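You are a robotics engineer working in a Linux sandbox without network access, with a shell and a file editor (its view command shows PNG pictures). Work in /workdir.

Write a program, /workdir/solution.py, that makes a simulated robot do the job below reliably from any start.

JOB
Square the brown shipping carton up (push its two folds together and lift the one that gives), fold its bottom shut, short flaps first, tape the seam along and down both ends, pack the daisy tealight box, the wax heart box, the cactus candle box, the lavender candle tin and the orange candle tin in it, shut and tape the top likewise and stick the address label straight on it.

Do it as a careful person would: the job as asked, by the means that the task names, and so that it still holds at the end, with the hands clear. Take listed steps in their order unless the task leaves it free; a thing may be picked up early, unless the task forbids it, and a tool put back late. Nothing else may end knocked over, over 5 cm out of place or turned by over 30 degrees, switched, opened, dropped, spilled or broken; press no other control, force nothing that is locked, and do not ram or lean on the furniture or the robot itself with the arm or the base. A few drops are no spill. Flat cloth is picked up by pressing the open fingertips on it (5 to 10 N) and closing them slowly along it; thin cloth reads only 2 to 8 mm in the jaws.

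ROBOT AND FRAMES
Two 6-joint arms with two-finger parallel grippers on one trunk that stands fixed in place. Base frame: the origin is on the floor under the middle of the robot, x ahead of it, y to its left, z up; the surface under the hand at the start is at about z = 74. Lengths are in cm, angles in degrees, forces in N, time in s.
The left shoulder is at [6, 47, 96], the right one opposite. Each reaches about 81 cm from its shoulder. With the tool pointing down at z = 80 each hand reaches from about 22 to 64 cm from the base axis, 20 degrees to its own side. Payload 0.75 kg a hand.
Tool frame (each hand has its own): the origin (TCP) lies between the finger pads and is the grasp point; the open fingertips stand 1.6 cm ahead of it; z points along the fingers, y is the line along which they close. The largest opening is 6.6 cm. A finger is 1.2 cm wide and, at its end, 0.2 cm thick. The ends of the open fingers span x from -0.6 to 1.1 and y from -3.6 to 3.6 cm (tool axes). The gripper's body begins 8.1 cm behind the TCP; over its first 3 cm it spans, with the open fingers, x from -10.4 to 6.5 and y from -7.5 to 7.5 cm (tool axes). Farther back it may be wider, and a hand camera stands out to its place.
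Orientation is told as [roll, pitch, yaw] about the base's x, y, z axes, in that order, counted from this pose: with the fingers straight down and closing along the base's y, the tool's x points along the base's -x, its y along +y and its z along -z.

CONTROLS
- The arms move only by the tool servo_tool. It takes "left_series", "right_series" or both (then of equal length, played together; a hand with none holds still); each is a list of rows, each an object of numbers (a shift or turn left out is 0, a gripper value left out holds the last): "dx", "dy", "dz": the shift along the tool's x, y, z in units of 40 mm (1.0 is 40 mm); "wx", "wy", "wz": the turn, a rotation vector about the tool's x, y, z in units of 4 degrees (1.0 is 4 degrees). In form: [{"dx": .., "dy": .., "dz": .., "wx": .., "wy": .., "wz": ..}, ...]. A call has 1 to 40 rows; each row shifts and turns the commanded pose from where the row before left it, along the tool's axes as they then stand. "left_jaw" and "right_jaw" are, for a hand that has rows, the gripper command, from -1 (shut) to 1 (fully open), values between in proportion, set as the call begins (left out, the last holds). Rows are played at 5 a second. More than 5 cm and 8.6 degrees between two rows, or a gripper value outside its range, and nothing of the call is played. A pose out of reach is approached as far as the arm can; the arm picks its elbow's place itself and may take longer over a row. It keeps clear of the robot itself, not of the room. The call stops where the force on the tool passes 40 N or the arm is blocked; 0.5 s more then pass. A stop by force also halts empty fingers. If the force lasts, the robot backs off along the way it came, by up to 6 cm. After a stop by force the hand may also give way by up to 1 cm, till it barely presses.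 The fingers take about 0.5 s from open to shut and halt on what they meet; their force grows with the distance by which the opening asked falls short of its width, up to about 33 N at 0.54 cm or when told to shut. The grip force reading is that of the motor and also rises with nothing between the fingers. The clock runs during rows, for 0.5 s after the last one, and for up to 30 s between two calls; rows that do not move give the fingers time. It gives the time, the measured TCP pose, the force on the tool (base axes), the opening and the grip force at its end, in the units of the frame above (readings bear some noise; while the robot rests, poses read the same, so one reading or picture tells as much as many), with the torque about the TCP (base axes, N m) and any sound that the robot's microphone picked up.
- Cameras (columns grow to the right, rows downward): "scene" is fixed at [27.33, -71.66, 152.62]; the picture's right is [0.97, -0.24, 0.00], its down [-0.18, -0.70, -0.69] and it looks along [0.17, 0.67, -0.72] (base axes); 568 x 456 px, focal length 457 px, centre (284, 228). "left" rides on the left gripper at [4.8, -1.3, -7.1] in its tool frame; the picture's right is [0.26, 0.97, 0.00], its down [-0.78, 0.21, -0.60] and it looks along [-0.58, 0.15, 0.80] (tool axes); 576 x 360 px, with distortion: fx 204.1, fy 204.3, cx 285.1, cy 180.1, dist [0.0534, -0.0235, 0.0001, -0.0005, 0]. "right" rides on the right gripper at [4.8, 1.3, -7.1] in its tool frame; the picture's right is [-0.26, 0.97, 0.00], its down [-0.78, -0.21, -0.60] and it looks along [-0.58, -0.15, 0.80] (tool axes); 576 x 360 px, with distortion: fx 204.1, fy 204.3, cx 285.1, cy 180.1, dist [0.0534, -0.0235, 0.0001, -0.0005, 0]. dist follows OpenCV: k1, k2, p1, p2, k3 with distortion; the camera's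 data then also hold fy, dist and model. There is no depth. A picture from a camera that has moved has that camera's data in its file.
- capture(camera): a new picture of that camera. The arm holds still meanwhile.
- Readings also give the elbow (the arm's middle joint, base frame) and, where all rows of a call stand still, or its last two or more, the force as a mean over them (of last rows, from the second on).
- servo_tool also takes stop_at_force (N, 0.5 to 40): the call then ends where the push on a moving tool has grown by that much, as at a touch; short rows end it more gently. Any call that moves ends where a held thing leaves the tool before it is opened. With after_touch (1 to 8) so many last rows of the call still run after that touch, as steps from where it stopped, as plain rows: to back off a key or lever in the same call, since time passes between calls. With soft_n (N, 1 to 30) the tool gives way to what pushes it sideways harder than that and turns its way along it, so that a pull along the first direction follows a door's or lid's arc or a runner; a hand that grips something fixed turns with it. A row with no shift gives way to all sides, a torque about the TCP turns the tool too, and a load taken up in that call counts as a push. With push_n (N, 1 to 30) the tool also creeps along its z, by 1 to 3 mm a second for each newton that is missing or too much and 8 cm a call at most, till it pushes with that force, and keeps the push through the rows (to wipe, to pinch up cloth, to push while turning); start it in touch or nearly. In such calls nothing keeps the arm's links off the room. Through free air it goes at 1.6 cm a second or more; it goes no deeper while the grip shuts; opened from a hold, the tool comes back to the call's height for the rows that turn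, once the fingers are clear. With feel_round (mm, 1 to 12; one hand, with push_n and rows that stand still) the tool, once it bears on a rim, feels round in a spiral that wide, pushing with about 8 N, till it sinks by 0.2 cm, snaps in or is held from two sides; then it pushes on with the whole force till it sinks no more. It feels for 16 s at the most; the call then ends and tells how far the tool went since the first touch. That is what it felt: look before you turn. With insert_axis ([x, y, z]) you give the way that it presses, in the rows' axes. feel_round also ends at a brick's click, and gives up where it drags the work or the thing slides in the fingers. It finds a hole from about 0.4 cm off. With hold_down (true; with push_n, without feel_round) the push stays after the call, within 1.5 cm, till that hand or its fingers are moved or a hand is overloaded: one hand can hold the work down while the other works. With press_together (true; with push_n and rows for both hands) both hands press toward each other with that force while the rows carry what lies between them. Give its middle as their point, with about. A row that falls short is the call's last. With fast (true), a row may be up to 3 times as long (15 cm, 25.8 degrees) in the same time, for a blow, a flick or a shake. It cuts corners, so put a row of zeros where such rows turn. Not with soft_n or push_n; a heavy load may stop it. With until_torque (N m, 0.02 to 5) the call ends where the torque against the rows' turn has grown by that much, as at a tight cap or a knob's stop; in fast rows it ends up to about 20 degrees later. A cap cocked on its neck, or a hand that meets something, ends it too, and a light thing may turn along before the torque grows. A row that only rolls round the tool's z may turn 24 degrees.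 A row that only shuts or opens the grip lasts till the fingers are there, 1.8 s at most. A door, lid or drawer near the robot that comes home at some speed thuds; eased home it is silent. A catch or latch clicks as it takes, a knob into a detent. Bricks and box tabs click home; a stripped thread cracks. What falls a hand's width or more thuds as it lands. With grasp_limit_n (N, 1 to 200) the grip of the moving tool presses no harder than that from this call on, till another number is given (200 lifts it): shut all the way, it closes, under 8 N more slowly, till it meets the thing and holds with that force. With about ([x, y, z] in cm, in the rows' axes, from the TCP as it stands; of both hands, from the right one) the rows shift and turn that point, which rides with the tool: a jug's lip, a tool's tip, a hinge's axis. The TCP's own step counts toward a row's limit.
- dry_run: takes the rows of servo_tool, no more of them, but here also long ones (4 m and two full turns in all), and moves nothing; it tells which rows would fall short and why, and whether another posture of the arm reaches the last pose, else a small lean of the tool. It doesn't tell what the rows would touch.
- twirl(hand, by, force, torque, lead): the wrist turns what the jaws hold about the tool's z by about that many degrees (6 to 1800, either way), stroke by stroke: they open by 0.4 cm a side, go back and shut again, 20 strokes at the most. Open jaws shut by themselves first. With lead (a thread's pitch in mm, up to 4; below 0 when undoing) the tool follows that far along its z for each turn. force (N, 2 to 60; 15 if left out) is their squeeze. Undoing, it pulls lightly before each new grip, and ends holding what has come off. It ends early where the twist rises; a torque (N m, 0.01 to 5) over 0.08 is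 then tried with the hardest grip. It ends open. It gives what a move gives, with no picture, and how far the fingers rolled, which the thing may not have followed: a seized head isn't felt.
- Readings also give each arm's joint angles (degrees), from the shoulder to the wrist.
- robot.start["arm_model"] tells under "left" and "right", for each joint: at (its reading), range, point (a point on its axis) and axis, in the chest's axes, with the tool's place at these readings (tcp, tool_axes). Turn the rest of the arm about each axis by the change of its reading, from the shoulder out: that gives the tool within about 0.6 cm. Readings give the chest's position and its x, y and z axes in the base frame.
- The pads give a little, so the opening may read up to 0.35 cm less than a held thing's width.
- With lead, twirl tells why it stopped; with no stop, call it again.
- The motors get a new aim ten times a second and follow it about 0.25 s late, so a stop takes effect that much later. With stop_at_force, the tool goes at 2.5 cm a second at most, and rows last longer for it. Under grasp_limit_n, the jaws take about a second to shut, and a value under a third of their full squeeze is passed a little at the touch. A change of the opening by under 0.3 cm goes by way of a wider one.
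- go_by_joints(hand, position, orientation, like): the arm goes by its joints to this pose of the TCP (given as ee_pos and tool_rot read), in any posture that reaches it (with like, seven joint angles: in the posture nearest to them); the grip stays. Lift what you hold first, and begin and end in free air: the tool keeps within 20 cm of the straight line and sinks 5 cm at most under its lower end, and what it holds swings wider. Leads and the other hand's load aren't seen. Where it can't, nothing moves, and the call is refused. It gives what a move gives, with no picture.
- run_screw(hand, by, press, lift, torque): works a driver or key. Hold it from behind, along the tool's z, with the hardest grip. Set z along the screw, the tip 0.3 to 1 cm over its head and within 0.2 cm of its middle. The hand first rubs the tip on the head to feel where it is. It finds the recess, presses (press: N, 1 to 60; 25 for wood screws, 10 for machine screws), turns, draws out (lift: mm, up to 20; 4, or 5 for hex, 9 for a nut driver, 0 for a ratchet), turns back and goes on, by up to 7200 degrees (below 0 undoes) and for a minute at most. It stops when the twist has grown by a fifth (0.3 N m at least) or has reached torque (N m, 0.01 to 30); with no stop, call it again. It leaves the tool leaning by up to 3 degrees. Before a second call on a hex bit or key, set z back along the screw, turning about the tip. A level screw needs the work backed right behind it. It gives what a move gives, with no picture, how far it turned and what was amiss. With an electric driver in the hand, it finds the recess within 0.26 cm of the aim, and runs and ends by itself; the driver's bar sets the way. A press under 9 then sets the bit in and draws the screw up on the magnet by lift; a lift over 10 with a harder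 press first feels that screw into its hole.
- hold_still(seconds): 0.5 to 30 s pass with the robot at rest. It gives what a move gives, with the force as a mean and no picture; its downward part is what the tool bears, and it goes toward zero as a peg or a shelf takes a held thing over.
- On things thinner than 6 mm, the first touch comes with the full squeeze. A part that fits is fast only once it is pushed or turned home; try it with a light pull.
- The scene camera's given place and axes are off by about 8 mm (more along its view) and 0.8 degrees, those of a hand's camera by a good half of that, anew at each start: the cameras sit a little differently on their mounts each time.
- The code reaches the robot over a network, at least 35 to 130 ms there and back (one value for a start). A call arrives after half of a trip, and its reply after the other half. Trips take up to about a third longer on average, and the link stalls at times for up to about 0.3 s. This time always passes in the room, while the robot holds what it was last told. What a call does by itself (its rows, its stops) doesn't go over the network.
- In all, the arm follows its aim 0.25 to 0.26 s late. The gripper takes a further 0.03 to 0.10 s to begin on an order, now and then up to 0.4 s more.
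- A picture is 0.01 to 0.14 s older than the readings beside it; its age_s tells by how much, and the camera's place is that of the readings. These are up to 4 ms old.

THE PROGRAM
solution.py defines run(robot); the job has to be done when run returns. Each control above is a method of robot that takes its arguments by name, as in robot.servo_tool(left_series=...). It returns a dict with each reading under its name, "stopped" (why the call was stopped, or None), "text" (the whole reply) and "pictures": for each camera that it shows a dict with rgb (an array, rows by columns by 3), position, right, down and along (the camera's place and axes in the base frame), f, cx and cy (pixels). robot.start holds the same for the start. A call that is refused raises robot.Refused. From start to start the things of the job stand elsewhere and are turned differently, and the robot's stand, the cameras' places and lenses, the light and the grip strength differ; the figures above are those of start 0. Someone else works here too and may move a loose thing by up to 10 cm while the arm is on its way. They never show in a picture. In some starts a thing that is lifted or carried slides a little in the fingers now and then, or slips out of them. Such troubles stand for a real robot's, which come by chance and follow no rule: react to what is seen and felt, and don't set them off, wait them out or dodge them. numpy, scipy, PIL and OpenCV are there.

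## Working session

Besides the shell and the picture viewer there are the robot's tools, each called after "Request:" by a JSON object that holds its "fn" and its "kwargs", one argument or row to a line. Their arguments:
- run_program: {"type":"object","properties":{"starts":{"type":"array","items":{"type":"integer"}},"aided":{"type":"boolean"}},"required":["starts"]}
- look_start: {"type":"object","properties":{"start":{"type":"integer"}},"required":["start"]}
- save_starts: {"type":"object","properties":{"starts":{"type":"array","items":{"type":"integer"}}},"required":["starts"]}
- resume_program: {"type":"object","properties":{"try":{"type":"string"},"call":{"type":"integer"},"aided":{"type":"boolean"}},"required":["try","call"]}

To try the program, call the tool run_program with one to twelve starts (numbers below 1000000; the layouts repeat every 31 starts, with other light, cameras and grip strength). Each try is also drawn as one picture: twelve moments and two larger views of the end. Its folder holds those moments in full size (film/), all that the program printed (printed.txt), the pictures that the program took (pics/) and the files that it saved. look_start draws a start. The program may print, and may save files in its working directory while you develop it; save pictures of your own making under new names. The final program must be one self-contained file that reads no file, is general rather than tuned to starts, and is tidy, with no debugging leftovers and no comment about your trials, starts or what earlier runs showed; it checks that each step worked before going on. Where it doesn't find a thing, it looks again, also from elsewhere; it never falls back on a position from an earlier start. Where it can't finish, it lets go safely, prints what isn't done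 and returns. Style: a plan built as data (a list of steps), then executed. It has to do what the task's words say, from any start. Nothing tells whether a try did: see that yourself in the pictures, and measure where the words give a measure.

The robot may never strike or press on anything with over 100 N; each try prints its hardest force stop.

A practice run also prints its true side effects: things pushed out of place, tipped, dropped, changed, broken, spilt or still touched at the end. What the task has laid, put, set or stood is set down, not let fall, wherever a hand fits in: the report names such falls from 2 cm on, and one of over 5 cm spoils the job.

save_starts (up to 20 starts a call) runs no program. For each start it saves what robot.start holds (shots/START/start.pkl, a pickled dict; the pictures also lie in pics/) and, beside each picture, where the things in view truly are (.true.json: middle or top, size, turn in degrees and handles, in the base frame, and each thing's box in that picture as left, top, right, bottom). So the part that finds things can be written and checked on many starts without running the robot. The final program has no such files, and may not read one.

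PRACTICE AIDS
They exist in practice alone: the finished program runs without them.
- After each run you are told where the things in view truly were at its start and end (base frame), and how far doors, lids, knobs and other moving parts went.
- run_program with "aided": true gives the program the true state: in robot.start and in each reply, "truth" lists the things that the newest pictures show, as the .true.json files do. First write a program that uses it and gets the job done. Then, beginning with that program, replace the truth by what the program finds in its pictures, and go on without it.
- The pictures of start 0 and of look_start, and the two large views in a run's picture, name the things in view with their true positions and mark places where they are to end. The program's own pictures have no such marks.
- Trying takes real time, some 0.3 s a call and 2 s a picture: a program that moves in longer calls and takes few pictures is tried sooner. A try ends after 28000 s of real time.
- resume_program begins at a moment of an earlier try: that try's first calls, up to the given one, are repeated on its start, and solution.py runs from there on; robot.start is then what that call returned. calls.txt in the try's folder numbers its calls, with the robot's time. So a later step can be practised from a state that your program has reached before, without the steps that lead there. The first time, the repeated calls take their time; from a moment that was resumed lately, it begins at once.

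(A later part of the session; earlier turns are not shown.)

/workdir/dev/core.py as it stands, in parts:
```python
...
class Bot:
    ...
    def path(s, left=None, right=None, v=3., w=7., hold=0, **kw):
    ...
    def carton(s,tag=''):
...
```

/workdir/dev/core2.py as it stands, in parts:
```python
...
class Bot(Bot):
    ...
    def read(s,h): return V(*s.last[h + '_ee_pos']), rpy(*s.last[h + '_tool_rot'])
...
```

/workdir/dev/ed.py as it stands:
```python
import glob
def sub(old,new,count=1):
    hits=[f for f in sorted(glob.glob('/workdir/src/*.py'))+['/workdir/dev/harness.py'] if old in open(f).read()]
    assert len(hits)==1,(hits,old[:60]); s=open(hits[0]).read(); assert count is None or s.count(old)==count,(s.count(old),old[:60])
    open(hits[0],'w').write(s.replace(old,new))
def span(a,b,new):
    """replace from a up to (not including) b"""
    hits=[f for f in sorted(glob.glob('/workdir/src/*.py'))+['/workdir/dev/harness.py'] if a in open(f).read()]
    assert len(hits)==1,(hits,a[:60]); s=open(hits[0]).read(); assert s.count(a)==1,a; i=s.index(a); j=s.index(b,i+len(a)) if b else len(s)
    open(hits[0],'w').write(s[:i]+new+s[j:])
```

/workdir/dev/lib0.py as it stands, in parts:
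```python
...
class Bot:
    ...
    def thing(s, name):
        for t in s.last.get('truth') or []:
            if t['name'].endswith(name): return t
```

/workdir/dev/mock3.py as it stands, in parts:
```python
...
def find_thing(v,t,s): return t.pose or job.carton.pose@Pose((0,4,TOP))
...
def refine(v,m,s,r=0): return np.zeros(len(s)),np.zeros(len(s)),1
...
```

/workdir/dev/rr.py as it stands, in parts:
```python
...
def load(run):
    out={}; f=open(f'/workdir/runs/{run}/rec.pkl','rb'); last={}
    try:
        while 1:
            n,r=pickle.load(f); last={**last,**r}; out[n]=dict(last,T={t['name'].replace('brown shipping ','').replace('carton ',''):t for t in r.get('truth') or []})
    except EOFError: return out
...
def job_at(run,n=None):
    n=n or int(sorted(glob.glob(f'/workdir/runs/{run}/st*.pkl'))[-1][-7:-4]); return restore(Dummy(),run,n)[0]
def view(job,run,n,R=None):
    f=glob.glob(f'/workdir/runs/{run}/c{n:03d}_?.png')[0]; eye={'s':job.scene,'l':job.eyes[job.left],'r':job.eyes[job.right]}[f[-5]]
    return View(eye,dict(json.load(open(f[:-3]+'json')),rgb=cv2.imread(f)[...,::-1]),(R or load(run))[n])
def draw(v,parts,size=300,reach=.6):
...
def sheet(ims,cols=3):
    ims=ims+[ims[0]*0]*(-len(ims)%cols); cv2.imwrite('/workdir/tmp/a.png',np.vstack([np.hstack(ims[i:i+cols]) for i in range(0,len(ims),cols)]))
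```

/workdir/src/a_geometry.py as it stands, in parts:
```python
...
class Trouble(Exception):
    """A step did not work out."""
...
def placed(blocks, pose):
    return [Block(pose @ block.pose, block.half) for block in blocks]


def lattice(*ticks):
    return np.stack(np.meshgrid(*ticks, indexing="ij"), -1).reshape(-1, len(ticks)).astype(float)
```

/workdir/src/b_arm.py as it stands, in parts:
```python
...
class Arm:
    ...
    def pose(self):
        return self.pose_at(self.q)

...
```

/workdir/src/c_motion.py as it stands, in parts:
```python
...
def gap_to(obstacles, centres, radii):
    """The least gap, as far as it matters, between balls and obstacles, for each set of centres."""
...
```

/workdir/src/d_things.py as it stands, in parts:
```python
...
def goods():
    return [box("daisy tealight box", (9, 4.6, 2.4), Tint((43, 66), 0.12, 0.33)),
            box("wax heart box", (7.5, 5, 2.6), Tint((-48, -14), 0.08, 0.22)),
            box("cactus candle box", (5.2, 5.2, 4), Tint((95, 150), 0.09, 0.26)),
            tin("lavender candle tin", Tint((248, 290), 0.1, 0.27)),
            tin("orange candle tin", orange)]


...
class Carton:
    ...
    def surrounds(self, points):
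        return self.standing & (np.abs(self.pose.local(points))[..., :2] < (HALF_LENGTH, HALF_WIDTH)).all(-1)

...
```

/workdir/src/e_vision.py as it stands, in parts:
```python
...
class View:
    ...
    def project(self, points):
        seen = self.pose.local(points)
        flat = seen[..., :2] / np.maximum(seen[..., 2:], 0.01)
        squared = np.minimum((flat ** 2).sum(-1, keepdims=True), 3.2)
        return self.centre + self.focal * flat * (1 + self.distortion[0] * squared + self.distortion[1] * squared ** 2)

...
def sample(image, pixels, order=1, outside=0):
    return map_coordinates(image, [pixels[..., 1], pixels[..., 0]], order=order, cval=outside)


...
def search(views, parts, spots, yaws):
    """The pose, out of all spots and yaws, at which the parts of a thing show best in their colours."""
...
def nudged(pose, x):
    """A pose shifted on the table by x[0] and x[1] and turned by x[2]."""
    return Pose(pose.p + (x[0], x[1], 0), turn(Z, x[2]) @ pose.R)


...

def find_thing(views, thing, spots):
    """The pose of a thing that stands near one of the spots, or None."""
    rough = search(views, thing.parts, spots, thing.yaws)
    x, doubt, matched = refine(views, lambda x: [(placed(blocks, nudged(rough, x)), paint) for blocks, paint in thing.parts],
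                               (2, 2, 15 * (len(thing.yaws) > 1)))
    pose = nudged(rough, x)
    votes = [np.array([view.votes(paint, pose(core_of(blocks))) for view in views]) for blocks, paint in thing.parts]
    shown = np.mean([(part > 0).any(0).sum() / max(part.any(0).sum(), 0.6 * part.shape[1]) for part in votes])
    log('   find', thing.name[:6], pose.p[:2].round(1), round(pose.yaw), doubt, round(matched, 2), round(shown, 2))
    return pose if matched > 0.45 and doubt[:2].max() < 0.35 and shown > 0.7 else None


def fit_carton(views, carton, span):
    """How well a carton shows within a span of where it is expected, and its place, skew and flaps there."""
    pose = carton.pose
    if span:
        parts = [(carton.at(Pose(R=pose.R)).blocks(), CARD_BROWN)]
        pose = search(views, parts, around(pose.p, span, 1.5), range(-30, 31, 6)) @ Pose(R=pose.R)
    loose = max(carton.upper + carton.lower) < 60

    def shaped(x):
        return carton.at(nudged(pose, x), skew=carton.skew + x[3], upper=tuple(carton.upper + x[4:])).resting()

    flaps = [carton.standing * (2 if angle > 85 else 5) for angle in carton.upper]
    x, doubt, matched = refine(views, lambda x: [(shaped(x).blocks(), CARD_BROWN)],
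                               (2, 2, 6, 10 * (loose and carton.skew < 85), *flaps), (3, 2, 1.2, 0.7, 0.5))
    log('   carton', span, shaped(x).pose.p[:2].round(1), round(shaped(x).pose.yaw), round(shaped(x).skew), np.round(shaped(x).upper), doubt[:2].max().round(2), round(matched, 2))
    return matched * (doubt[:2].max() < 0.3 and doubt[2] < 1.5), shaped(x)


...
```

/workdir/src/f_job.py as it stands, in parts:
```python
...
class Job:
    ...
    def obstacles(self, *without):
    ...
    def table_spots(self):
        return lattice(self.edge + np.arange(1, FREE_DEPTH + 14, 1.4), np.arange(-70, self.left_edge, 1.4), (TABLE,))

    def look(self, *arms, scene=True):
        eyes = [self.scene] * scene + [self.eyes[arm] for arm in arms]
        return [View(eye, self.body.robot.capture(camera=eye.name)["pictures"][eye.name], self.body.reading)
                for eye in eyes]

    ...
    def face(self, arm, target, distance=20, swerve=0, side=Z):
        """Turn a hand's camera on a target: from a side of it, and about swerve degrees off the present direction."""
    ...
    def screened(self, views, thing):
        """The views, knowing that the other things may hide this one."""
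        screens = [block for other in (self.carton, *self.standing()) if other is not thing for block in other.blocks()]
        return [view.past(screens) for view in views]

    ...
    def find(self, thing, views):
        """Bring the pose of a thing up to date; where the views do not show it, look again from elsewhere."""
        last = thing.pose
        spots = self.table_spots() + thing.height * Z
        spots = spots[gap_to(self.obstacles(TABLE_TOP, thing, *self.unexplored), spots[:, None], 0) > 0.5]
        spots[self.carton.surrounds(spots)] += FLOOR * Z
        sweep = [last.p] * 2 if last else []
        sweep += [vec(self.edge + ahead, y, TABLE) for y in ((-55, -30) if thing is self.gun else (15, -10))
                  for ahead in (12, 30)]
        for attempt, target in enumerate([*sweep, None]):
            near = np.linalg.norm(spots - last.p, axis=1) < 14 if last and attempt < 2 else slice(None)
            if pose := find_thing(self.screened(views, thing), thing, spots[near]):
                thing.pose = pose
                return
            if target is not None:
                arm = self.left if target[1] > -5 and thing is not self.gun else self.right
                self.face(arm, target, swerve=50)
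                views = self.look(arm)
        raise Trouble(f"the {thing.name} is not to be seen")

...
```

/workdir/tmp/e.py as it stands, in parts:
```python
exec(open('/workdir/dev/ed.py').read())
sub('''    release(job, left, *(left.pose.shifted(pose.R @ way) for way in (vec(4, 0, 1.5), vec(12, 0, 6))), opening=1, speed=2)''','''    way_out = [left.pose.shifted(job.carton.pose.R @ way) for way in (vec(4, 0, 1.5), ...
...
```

Request:
{"fn": "resume_program", "kwargs": {
  "try": "087_start100",
  "call": 164,
  "aided": true
}}

```text
start 100: the program ran to its end; ended at 500 s after 59 calls; force stops 0; side effects: none; picture: runs/091_start100/film.png
truly, at the start (base frame, cm): brown shipping carton middle [45.7, -11.8, 74.2], turned -80.0 degrees; daisy tealight box middle [44.6, 24.4, 75.2], turned 152.0 degrees; brown shipping carton inside top [41.3, -12.7, 82.8], turned -80.0 degrees; wax heart box middle [60.4, 26.6, 75.3], turned 18.0 degrees; cactus candle box middle [34.3, 10.5, 76.0], turned 175.0 degrees; lavender candle tin middle [46.0, 8.7, 75.9], turned -10.0 degrees; orange candle tin middle [32.1, 21.5, 75.9], turned -123.0 degrees; address label middle [59.7, 12.9, 81.5], turned -77.0 degrees; brown shipping carton left bottom flap middle [36.2, -10.0, 74.9], turned to 0.0 degrees (shut 90.0, open 0.0); brown shipping carton front bottom flap middle [36.5, -13.5, 74.2], turned to 0.0 degrees (shut 90.0, open 0.0); brown shipping carton left wall middle [45.1, -8.4, 74.9], turned to 2.0 degrees (shut 90.0, open 0.0); brown shipping carton left top flap middle [53.9, -6.8, 74.9], turned to 0.0 degrees (shut 90.0, open 0.0); brown shipping carton back bottom flap middle [39.6, -30.3, 75.2], turned to 0.0 degrees (shut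 90.0, open 0.0); label feeder middle [62.2, 13.5, 77.7], turned -77.0 degrees; brown shipping carton front top flap middle [54.9, -10.2, 74.2], turned to 0.0 degrees (shut 90.0, open 0.0); brown shipping carton back wall middle [48.8, -28.6, 75.2], turned to 178.0 degrees (shut 90.0, open 0.0)
truly, at the end (base frame, cm): brown shipping carton middle [33.3, -22.8, 87.6], turned -48.0 degrees; daisy tealight box middle [44.6, 24.4, 75.2], turned 152.0 degrees; brown shipping carton inside top [39.8, -17.0, 92.1], turned -48.0 degrees; wax heart box middle [60.4, 26.6, 75.3], turned 18.0 degrees; cactus candle box middle [34.3, 10.5, 76.0], turned 175.0 degrees; lavender candle tin middle [39.8, 18.6, 75.9], turned -26.0 degrees; orange candle tin middle [32.1, 21.5, 75.9], turned -123.0 degrees; brown shipping carton right bottom flap middle [45.2, -23.0, 91.9], turned to 95.5 degrees (shut 90.0, open 0.0); brown shipping carton left bottom flap middle [34.6, -11.3, 92.1], turned to 93.0 degrees (shut 90.0, open 0.0); brown shipping carton left wall middle [31.8, -8.0, 87.6], turned to 89.0 degrees (shut 90.0, open 0.0); brown shipping carton right wall middle [48.0, -26.2, 87.6], turned to 89.0 degrees (shut 90.0, open 0.0); brown shipping carton front bottom flap middle [36.6, -19.9, 92.7], turned to 90.4 degrees (shut 90.0, open 0.0); brown shipping carton back bottom flap middle [43.3, -14.3, 92.7], turned to 90.5 degrees (shut 90.0, open 0.0); brown shipping carton left top flap middle [31.8, -8.0, 78.7], turned to 0.1 degrees (shut 90.0, open 0.0); brown shipping carton right top flap middle [48.0, -26.2, 78.7], turned to 0.0 degrees (shut 90.0, open 0.0); brown shipping carton back wall middle [46.5, -11.4, 87.6], turned to 91.0 degrees (shut 90.0, open 0.0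)
truly, parts that move: brown shipping carton left bottom flap turns from 90 (shut) to 0 (open) degrees: 0 at the start, 0 to 94.9 on the way, 93 at the end; brown shipping carton front bottom flap turns from 90 (shut) to 0 (open) degrees: 0 at the start, 0 to 90.5 on the way, 90.4 at the end; brown shipping carton left wall turns from 90 (shut) to 0 (open) degrees: 2 at the start, 2 to 89.4 on the way, 89 at the end; brown shipping carton left top flap turns from 90 (shut) to 0 (open) degrees: 0 at the start, 0 to 0.1 on the way, 0.1 at the end; brown shipping carton back bottom flap turns from 90 (shut) to 0 (open) degrees: 0 at the start, 0 to 90.5 on the way, 90.5 at the end; brown shipping carton front top flap turns from 90 (shut) to 0 (open) degrees: 0 at the start, 0 to 5.2 on the way, 1.9 at the end; brown shipping carton back wall turns from 90 (shut) to 0 (open) degrees: 178 at the start, 90.6 to 178 on the way, 91 at the end; brown shipping carton back top flap turns from 90 (shut) to 0 (open) degrees: -3.1 at the start, -3.6 to -0.4 on the way, -0.4 at the end
```

```bash
cd /workdir && ls runs | tail -1; cut -c1-170 runs/$(ls runs | tail -1)/log.txt | tail -50
```

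```text
091_start100
   gun tilt [35.  0.] 0.8
   find tape g [ 37.1 -53.7] 18 [0.11 0.06 0.43] 0.96 1.0
#172 hang [-0.2 -0.2 -0.5] [ 0. -0. -0.] 29.0
#173 hang [-0.3 -0.2 -0.5] [ 0. -0. -0.] 14.8
#174 hang [-0.2 -0.2 -0.6] [ 1. -0. -0.] 28.5
   carton 0 [ 39.6 -17.2] 131 0 [90. 90. 89. 90.] 0.1 0.97
   in hand [-0.02 -0.04 -0.17 -0.04 -1.76 -0.04]
#182 tape ready est [-15.1  -0.8   1.2] -58 true [-14.9  -1.3   1. ] -58 rips 0   d=[-0.2  0.1  0. ] dyaw=1
#183 tape [-12.4   0.6 -90.  -58.    4.    0.    0. ] est [-13.7  -0.6   1.1] -57 true [-13.8  -0.9   0.4] -56 rips 1  
#184 tape [-12.4   3.7 -90.  -63.    5.    2.    0. ] est [-13.2  -0.5   4.9] -64 true [-13.6  -0.5   2.7] -57 rips 1  
#185 tape [-11.5   6.3   0.  -32.    0.    2.5   0. ] est [-10.8  -1.4   8.2] -34 true [-11.4  -1.8   7. ] -30 rips 0  
#186 tape [-11.3   5.2   0.  -22.    8.    2.    0. ] est [-11.1  -1.3   6.6] -22 true [-10.5  -1.5   6.5] -24 rips 0  
#187 tape [-11.3   5.2   0.  -22.    9.5   2.    0. ] est [-11.2  -1.3   6.4] -22 true [-10.2  -1.4   6.5] -25 rips 1  
#188 tape [ -8.6   5.2   0.  -15.   10.5   0.7   0. ] est [-8.9 -1.2  6.4] -14 true [-7.6 -1.3  6.6] -19 rips 1  
#189 tape [ -5.3   5.2   0.  -15.   10.5   0.7   0. ] est [-5.6 -1.1  6.2] -14 true [-4.2 -0.6  6.5] -19 rips 1  
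#190 tape [ -2.    5.2   0.  -15.   10.5   0.7   0. ] est [-2.6 -1.1  6.2] -14 true [-1.3 -0.5  6.4] -19 rips 1  
   beside 1.7 17.0
#195 tape [  1.2   5.2   0.  -15.   10.5   0.7   0. ] est [ 0.8 -1.   6.1] -14 true [ 2.1 -0.4  6.5] -19 rips 1  
#196 tape [  4.4   5.2   0.  -15.   10.5   0.7   0. ] est [ 3.9 -1.1  6. ] -14 true [ 5.6 -0.5  6.5] -20 rips 1  
#197 tape [  7.6   5.2   0.  -15.   10.5   0.7   0. ] est [ 7.  -1.2  6. ] -14 true [ 8.5 -0.4  6.5] -19 rips 1  
#198 tape [ 10.6   5.2   0.  -15.   10.5   0.7   0. ] est [10.  -1.1  6.1] -14 true [11.5 -0.5  6.5] -19 rips 1  
#200 tape [12.6  1.9 90.  66.   0.   0.   0. ] est [13.7 -2.2  2.1] 66 true [14.1 -2.7  0.4] 60 rips 1  
#201 tape [12.4  1.9 90.  66.   5.   0.   0. ] est [13.  -1.8  2. ] 67 true [13.5 -2.2  0.1] 60 rips 0  
#202 tape [12.4  2.2 90.  66.   6.5  0.   0. ] est [12.8 -2.1  3. ] 67 true [13.5 -2.5  0.8] 59 rips 0  
#203 tape [12.4  2.5 90.  66.   7.   0.  -1.3] est [12.7 -3.3  3.2] 67 true [13.4 -3.5  0.9] 59 rips 0  
#204 tape [12.4  2.8 90.  66.   7.   0.   1.3] est [12.6 -0.7  3.4] 67 true [13.5 -1.   1.2] 58 rips 1  
#205 tape [12.4  1.2 90.  65.   8.5  0.7  1.3] est [12.6 -0.6  2.6] 66 true [13.5 -0.9  0.3] 57 rips 0  
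#206 far wall d=[-0.1 -0.3  0. ] dyaw=1 tilt 90 lW 89 B:93,?,90,90 T:0,?,?,-1 lag [ 0.3  0.1 -0. ] [ 0.7 -0.3  1.1]
#207 tape [12.4  1.2 90.  50.   5.5  1.   1.3] est [12.1 -0.5  1.7] 52 true [13.5 -0.8 -0.3] 44 rips 0  
#208 tape [12.4  1.2 90.  42.   5.5  1.   1.3] est [12.1 -0.5  1.6] 44 true [13.8 -0.8 -0. ] 36 rips 0 SNAP 
   state d=[-0.1 -0.3  0. ] dyaw=1 tilt 90 lW 89 B:93,?,90,90 T:0,?,?,-0
== mark 210 t=470.7 cpu=4 next 9: put the tape gun back
   find tape g [ 37.6 -53.5] 18 [0.09 0.07 0.48] 0.97 1.0
   state d=[-0.1 -0.3  0. ] dyaw=1 tilt 90 lW 89 rW 89 B:93,?,90,90 T:?,?,?,-0
== mark 217 t=488.8 cpu=6 next 10: check the bottom's tape
   carton 0 [ 39.8 -16.9] 132 0 [90. 90. 89. 89.] 0.05 0.87
   state d=[-0.  0.  0.] dyaw=-0 tilt 90 lW 89 rW 89 B:93,96,90,90 T:0,0,?,?
== mark 223 t=499.5 cpu=6 next 11: turn the carton upright
FINISHED
wall 117 cpu 6
```

```bash
cd /workdir && cat src/d_things.py; dev/sp 087_start95 30 62 | cut -c1-150; cat dev/rr.py
```

```text
# ---------------------------------------------------------------------------------------------------------------------
# The things of the job
# ---------------------------------------------------------------------------------------------------------------------

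CARD, FLAP = 0.35, 8.5
HALF_LENGTH, HALF_WIDTH = 12.0, 8.5  # inside the carton
SHORT_HINGE, LONG_HINGE = 4.7, 5.05  # half the heights of the walls
END, TOP = HALF_LENGTH + CARD, LONG_HINGE + CARD / 2
FLOOR = 0.65  # the height of the carton's floor above the table
STRAIGHT, CLOSED = (0, 0, 0, 0), (90, 90, 90, 90)
SET = 0.6  # creases spring back to this share of the farthest that they have been bent
TABLE_TOP = Block(Pose((0, 0, TABLE - 50)), (200, 200, 50))
PLATFORM = Block(Pose((0, 0, 70)), (20, 70, 13.3))


@dataclass(frozen=True)
class Tint:
    """A colour: its hues, and the saturations at which it begins, is full and ends.

    Like all paints, it gives for each pixel of a view how much of that pixel it covers.
    """
    hues: tuple
    faintest: float
    full: float
    deepest: float = 1.1

    def __call__(self, view):
        fits = (((view.hue - self.hues[0]) % 360 < self.hues[1] - self.hues[0])
                & (view.saturation < self.deepest) & (view.value > 0.2))
        return fits * np.clip((view.saturation - self.faintest) / (self.full - self.faintest), 0, 1)


@dataclass(frozen=True)
class Filled:
    """A paint together with the print and labels that it surrounds."""
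    paint: object

    def __call__(self, view):
        share = np.float32(self.paint(view))
        patches = np.uint8(cv2.GaussianBlur(share, (0, 0), 0.8) > 0.55)
        groups = cv2.connectedComponents(cv2.dilate(patches, np.ones((9, 9))))[1][patches > 0]
        pixels = np.int32(np.argwhere(patches)[:, ::-1])
        for group in np.flatnonzero(np.bincount(groups) > 20):
            cv2.fillConvexPoly(share, cv2.convexHull(pixels[groups == group]), 1)
        return share


def slate(view):
    return view.bluish * np.clip((0.7 - view.value) / 0.3, 0, 1) * (view.saturation < 0.3)


def paper(view):
    share = np.clip((view.value - 0.45) / 0.4, 0, 1) * np.clip((0.3 - view.saturation) / 0.2, 0, 1)
    return cv2.morphologyEx(share, cv2.MORPH_CLOSE, np.ones((5, 5)))


def orange(view):
    """Deeper than the card's brown, or paled by glare close to where it is."""
    deep = np.float32(Tint((15, 38), 0.47, 0.55)(view))
    glare = (view.value > 0.85) & (cv2.dilate(deep, np.ones((25, 25))) > 0.9)
    return np.maximum(deep, glare * Tint((15, 30.5), 0.1, 0.2)(view))


CARD_BROWN = Tint((28.5, 42), 0.12, 0.31, 0.58)
GUN_RED = Tint((-14, 14), 0.19, 0.5)


def cuboid(length, width, height, middle=(0, 0, 0)):
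    return [Block(Pose(middle), (length / 2, width / 2, height / 2))]


def drum(radius, height, middle=(0, 0, 0)):
    half = (radius * cos(7), radius * sin(15), height / 2)
    return [Block(level(*middle, yaw), half) for yaw in range(0, 180, 30)]


@dataclass(eq=False)
class Thing:
    """A rigid thing: its painted parts and its bulk in its own frame, the yaws it may have, and where it is."""
    name: str
    parts: list
    bulk: list
    height: float
    yaws: range
    pose: Pose = None

    def blocks(self):
        return placed(self.bulk, self.pose) if self.pose else []


def box(name, size, paint):
    yaws = range(0, 90 if size[0] == size[1] else 180, 15)
    return Thing(name, [(cuboid(*size), Filled(paint))], cuboid(*size), size[2] / 2, yaws)


def tin(name, paint):
    parts = [(drum(2.5, 3.8), Filled(paint)), (drum(2.45, 0.1, (0, 0, 1.85)), Filled(paint))]
    return Thing(name, parts, drum(2.7, 3.8), 1.9, range(1))


def goods():
    return [box("daisy tealight box", (9, 4.6, 2.4), Tint((43, 66), 0.12, 0.33)),
            box("wax heart box", (7.5, 5, 2.6), Tint((-48, -14), 0.08, 0.22)),
            box("cactus candle box", (5.2, 5.2, 4), Tint((95, 150), 0.09, 0.26)),
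            tin("lavender candle tin", Tint((248, 290), 0.1, 0.27)),
            tin("orange candle tin", orange)]


def tape_gun():
    """Lying, with x along the handle toward the head and the origin in the middle of the handle."""
    parts = [(cuboid(12.5, 1.8, 3.1, (0.6, 0, 0.2)), GUN_RED), (drum(3.55, 0.2, (13.05, 2.7, 2.75)), GUN_RED)]
    bulk = cuboid(14, 2.2, 4, (1, 0, 0)) + cuboid(11, 11, 5.8, (13.2, 2.55, 0)) + cuboid(8, 5, 5.8, (21, -2.2, 0))
    return Thing("tape gun", parts, bulk, 2.9, range(0, 360, 6))


def address_label():
    return Thing("address label", [(cuboid(11.4, 7.6, 0.02), paper)], cuboid(11.4, 7.6, 0.1), 0, range(0, 180, 6))


def label_feeder():
    """With the origin in the middle of the label, whose end at -x stands free."""
    body, under_label = cuboid(10.7, 11.8, 7.4, (3, 0, -3.8)), cuboid(11.4, 7.6, 7.6, (0, 0, -3.75))
    return Thing("label feeder", [(body, Filled(slate)), *address_label().parts], body + under_label, 7.5,
                 range(-60, 61, 10))


@dataclass(eq=False)
class Carton:
    """The carton. Its x runs along the long walls, and its z along the tube toward the end that is being worked on.

    Flaps are listed in the order of their walls: +x, -x, +y, -y. Their angles count inward from straight.
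    """
    pose: Pose
    skew: float = 0.0
    upper: tuple = STRAIGHT
    lower: tuple = STRAIGHT
    taped: bool = False

    @property
    def standing(self):
        return self.pose.R[2, 2] > 0.5

    @property
    def flat(self):
        return self.skew > 80

    def wall(self, index):
        """The frame of a wall, with x outward and z along the tube."""
        side = SIDES[index % 2]
        if index < 2:
            inner = level(side * HALF_LENGTH, 0, 0, 90 - 90 * side - self.skew)
        else:
            inner = level(side * HALF_WIDTH * sin(self.skew), side * HALF_WIDTH * cos(self.skew), 0, 90 * side)
        return self.pose @ Pose(inner(CARD / 2, 0, 0), inner.R)

    def flap(self, index, end=1):
        """The frame of a flap, at the middle of its crease, with x outward and z toward its free edge."""
        hinge = Pose((0, 0, end * (SHORT_HINGE if index < 2 else LONG_HINGE)), turn(X, 90 - 90 * end))
        return self.wall(index) @ hinge @ Pose(R=turn(Y, -(self.upper if end > 0 else self.lower)[index]))

    def blocks(self):
        widths, heights = (8.5, 8.5, 12, 12), (SHORT_HINGE, SHORT_HINGE, LONG_HINGE, LONG_HINGE)
        walls = [Block(self.wall(i), (CARD / 2, widths[i], heights[i])) for i in range(4)]
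        return walls + [Block(self.flap(i, end) @ Pose((0, 0, FLAP / 2)), (CARD / 2, widths[i] - CARD, FLAP / 2))
                        for end in SIDES for i in range(4)]

    def surrounds(self, points):
        return self.standing & (np.abs(self.pose.local(points))[..., :2] < (HALF_LENGTH, HALF_WIDTH)).all(-1)

    def at(self, pose, **changes):
        return replace(self, pose=pose, **changes)

    def rolled(self, angle):
        """The carton, with only its upper end shut, lying in the same place on another side."""
        middle = Pose((0, 0, -FLAP / 2))
        return self.at(self.pose @ middle @ Pose(R=turn(X, angle)) @ middle.inverse()).resting()

    def released(self):
        """The same carton once no hand holds its long flaps down."""
        return self if self.taped else replace(self, upper=(*self.upper[:2], *np.minimum(self.upper[2:], SET * 90)))

    def bottom(self):
        return min(panel.pose.p[2] - np.abs(panel.pose.R[2]) @ panel.half for panel in self.blocks())

    def resting(self, gap=0.0):
        """The same carton raised or lowered so that it is a gap above the table."""
        return self.at(self.pose.shifted((TABLE + gap - self.bottom()) * Z))


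== mark 34 t=84.0 cpu=4 next 1: find the things on the table
 find tape g [36.5 -57.1] -10 [0.07 0.07 0.47] 0.96 1.0
 left edge 26.5
 find label [59.4 8.7] -11 [0.05 0.04 0.45] 0.71 1.0
 find daisy [39.4 12.7] 82 [0.05 0.08 1.01] 0.99 1.0
 find wax he [27.9 17.7] 85 [0.15 0.3 3.41] 0.13 0.33
 find wax he [30.1 16.1] 161 [0.14 0.23 3.71] 0.3 0.78
 find wax he [29.7 15.7] 145 [0.18 0.41 5.49] 0.26 0.33
 find wax he [29.6 15.5] 145 [0.12 0.32 4.99] 0.28 0.44
 find wax he [29.7 15.7] 144 [0.18 0.42 5.76] 0.24 0.33
#56 !!TROUBLE the wax heart box is not to be seen survey_table/find lW 2 rW 2 B:0,?,?,? T:0,-0,0,0
 carton 0 [41.2 -24.3] 114 88 [0 0 0 0] 0.03 0.99
 find tape g [36.5 -57.1] -10 [0.07 0.07 0.47] 0.96 1.0
 left edge 26.5
 find label [59.4 8.7] -12 [0.04 0.03 0.45] 0.76 1.0
 find daisy [39.4 12.7] 81 [0.05 0.07 0.83] 0.88 1.0
 find wax he [29.7 15.6] 146 [0.08 0.08 1.68] 0.61 0.89
 find cactus [29.1 7] 1 [0.1 0.14 2.57] 0.78 1.0
 find lavend [47.8 6.7] 0 [0.06 0.06 0] 0.61 1.0
 find orange [47.4 18.3] 0 [0.04 0.05 0] 0.84 1.0
 find tape g [36.5 -57.1] -10 [0.07 0.07 0.46] 0.95 1.0
 find label [59.4 8.7] -12 [0.04 0.03 0.44] 0.75 1.0
 find daisy [39.4 12.7] 81 [0.05 0.07 0.88] 0.91 1.0
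 find wax he [29.7 15.7] 147 [0.08 0.08 1.61] 0.56 0.89
 find cactus [29.2 7] 0 [0.1 0.12 2.53] 0.78 1.0
 find lavend [47.7 6.7] 0 [0.06 0.06 0] 0.61 1.0
 find orange [47.4 18.3] 0 [0.04 0.05 0] 0.84 1.0
 state lW 2 rW 2 B:?,-0,?,0 T:0,?,0,? tape g [0.4 -0.4 0] -0 label [0.1 -0.4 0] -0 daisy [0.1 -0.4 0] -0 wax he [0.2 -0.5 0] -1 cactus [0.1 -0.6 0] 3 
"""offline helpers: load(run) -> dict n->reading ; job_at(run,n)"""
import sys,os,glob,pickle; sys.dont_write_bytecode=True
os.makedirs('/workdir/tmp/off',exist_ok=True); os.chdir('/workdir/tmp/off')
for f in sorted(glob.glob('/workdir/src/*.py'))+['/workdir/dev/harness.py']: exec(compile(open(f).read(),f,'exec'))
log=print
def load(run):
    out={}; f=open(f'/workdir/runs/{run}/rec.pkl','rb'); last={}
    try:
        while 1:
            n,r=pickle.load(f); last={**last,**r}; out[n]=dict(last,T={t['name'].replace('brown shipping ','').replace('carton ',''):t for t in r.get('truth') or []})
    except EOFError: return out
class Dummy: Refused=KeyError
def job_at(run,n=None):
    n=n or int(sorted(glob.glob(f'/workdir/runs/{run}/st*.pkl'))[-1][-7:-4]); return restore(Dummy(),run,n)[0]
def view(job,run,n,R=None):
    f=glob.glob(f'/workdir/runs/{run}/c{n:03d}_?.png')[0]; eye={'s':job.scene,'l':job.eyes[job.left],'r':job.eyes[job.right]}[f[-5]]
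    return View(eye,dict(json.load(open(f[:-3]+'json')),rgb=cv2.imread(f)[...,::-1]),(R or load(run))[n])
def draw(v,parts,size=300,reach=.6):
    hsv=cv2.merge([v.hue,v.saturation,v.value]); im=np.clip(cv2.cvtColor(hsv,cv2.COLOR_HSV2BGR)*215,0,255)
    m=np.dstack([v.hidden*120.,v.share_of(parts[0][1])*255,v.share_of(parts[0][1])*255]); P=np.concatenate([v.project(marks_on(b)) for b,_ in parts])
    P=np.clip(P,0,im.shape[1::-1]); c=(P.min(0)+P.max(0))/2; k=size/((P.max(0)-P.min(0)).max()*1.2+20); A=np.c_[np.eye(2)*k,size/2-c*k]
    im,m=[cv2.warpAffine(np.uint8(i),A,(size,size)) for i in(im,m)]
    for b,p in parts:
        o=Outline(v,b,p,reach)
        for q in v.project(marks_on(b)): cv2.circle(im,tuple(np.int32(np.clip(q*k+A[:,2],-9,9999)).tolist()),0,(255,0,0),-1)
        for q in o.edges: cv2.circle(m,tuple(np.int32(q*k+A[:,2]).tolist()),1,(0,0,255),-1)
    return np.hstack([im,m])
def sheet(ims,cols=3):
    ims=ims+[ims[0]*0]*(-len(ims)%cols); cv2.imwrite('/workdir/tmp/a.png',np.vstack([np.hstack(ims[i:i+cols]) for i in range(0,len(ims),cols)]))
```

```bash
cd /workdir && python3 - <<'E'
exec(open('/workdir/dev/rr.py').read())
run='087_start95'; R=load(run)
sts=sorted(int(f[-7:-4]) for f in glob.glob(f'/workdir/runs/{run}/st*.pkl')); print(sts[:4])
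job=job_at(run,sts[1]); g=job.goods[1]
ns=[int(os.path.basename(f)[1:4]) for f in sorted(glob.glob(f'/workdir/runs/{run}/c0[3-5]?_[ls].png'))]; ns=[n for n in ns if n>37][:9]; print(ns)
ims=[]
for n in ns:
    v=view(job,run,n,R); ims.append(draw(v,[(placed(b,g.pose),p) for b,p in g.parts],size=220))
    P=v.project(g.pose(lattice(np.linspace(-3.3,3.3,9),np.linspace(-2.1,2.1,7),(1.3,))))
    h,s,val=(sample(a,P,0) for a in(v.hue,v.saturation,v.value)); print(n,v.eye.name,np.percentile((h+180)%360-180,(10,50,90)),np.percentile(s,(10,50,90)),np.percentile(val,(10,50,90)))
sheet(ims)
E
```

```text
[34, 79, 98, 117]
[39, 41, 43, 45, 46, 48, 49, 51, 54]
39 scene [-100.23  -57.46  -31.92] [0.02 0.07 0.22] [0.94 1.08 1.13]
41 left [-147.42 -137.51   -5.98] [0.   0.06 0.2 ] [0.15 1.14 1.19]
43 left [0. 0. 0.] [0. 0. 0.] [0. 0. 0.]
45 scene [-30.14 -26.9   -8.43] [0.02 0.1  0.24] [0.87 1.01 1.06]
46 left [-147.2   -19.43  165.13] [0.01 0.07 0.36] [0.85 1.   1.1 ]
48 scene [-117.45  -69.77  -31.9 ] [0.02 0.07 0.22] [0.96 1.1  1.15]
49 left [0. 0. 0.] [0. 0. 0.] [0. 0. 0.]
51 scene [-115.93  -71.25  -32.24] [0.02 0.06 0.21] [0.97 1.11 1.17]
54 scene [-116.83  -70.85  -32.24] [0.02 0.07 0.22] [0.97 1.12 1.17]
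```

View /workdir/tmp/a.png

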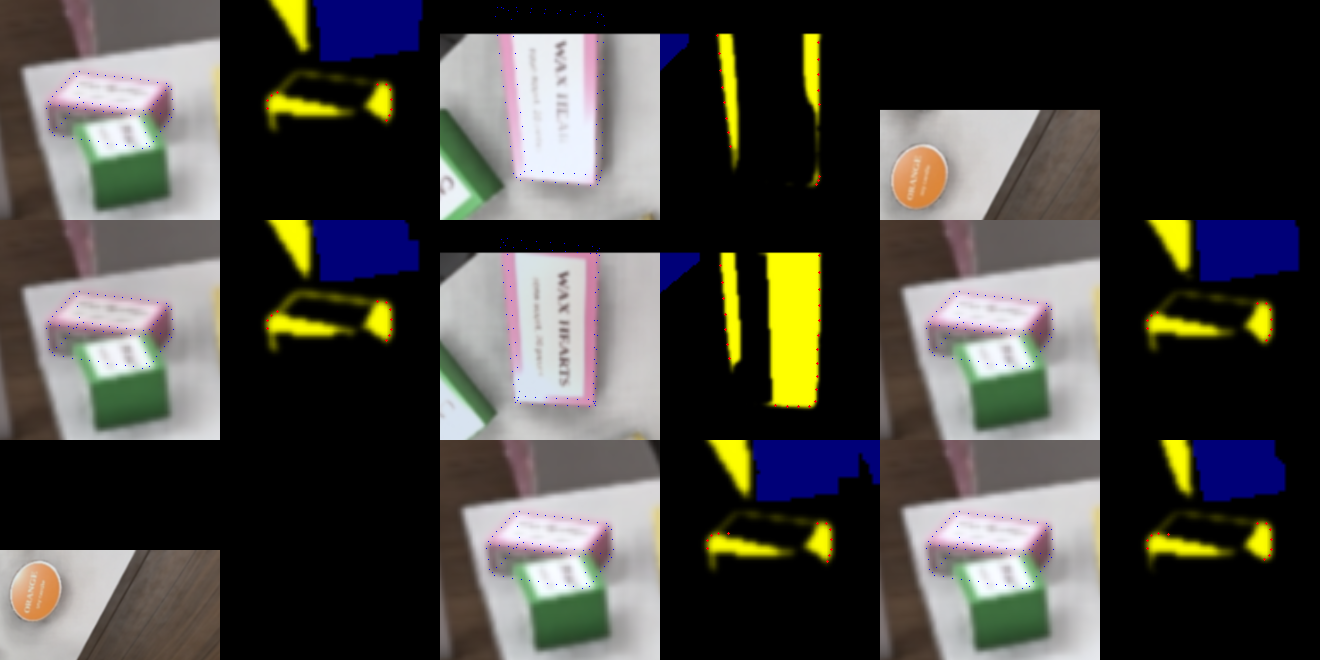

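```bash
cd /workdir && python3 - <<'E'
exec(open('/workdir/dev/ed.py').read())
span('''        last = thing.pose
        spots = self.table_spots() + thing.height''','''        raise Trouble(f"the {thing.name} is not to be seen")''','''        def look_at(point):
            arm = self.left if point[1] > -5 and thing is not self.gun else self.right
            self.face(arm, point, swerve=50)
            return self.screened(self.look(arm), thing)

        spots = self.table_spots() + thing.height * Z
        spots = spots[gap_to(self.obstacles(TABLE_TOP, thing, *self.unexplored), spots[:, None], 0) > 0.5]
        spots[self.carton.surrounds(spots)] += FLOOR * Z
        near = spots[np.linalg.norm(spots - thing.pose.p, axis=1) < 14] if thing.pose else spots
        sweep = [thing.pose.p] if thing.pose else []
        sweep += [vec(self.edge + ahead, y, TABLE) for y in ((-55, -30) if thing is self.gun else (15, -10))
                  for ahead in (12, 30)]
        for target in (None, *sweep):
            views, options = (self.screened(views, thing), near) if target is None else (look_at(target), spots)
            likeliest = search(views, thing.parts, options, thing.yaws)
            if pose := fit_thing(views, thing, likeliest) or find_thing(look_at(likeliest.p), thing, options):
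                thing.pose = pose
                return
''')
sub('''def find_thing(views, thing, spots):
    """The pose of a thing that stands near one of the spots, or None."""
    rough = search(views, thing.parts, spots, thing.yaws)
    x, doubt, matched = refine(views, lambda x: [(placed(blocks, nudged(rough, x)), paint) for blocks, paint in thing.parts],
                               (2, 2, 15 * (len(thing.yaws) > 1)))
''','''def fit_thing(views, thing, rough):
    """The exact pose of a thing, if it stands near a rough one, or else None."""
    def model(x):
        return [(placed(blocks, nudged(rough, x)), paint) for blocks, paint in thing.parts]

    x, doubt, matched = refine(views, model, (2, 2, 15 * (len(thing.yaws) > 1)))
''')
sub('''def fit_carton(views, carton, span):''','''def find_thing(views, thing, spots):
    """The pose of a thing that stands near one of the spots, or None."""
    return fit_thing(views, thing, search(views, thing.parts, spots, thing.yaws))


def fit_carton(views, carton, span):''')
E
grep -n "find_thing\|fit_thing" dev/mock*.py | head; dev/b TRIES=3; python3 -c "print([ (n,n%31) for n in (94,104,105,106,107,108,109,110)])"
```

```text
dev/mock3.py:21:def find_thing(v,t,s): return t.pose or job.carton.pose@Pose((0,4,TOP))
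[(94, 1), (104, 11), (105, 12), (106, 13), (107, 14), (108, 15), (109, 16), (110, 17)]
```

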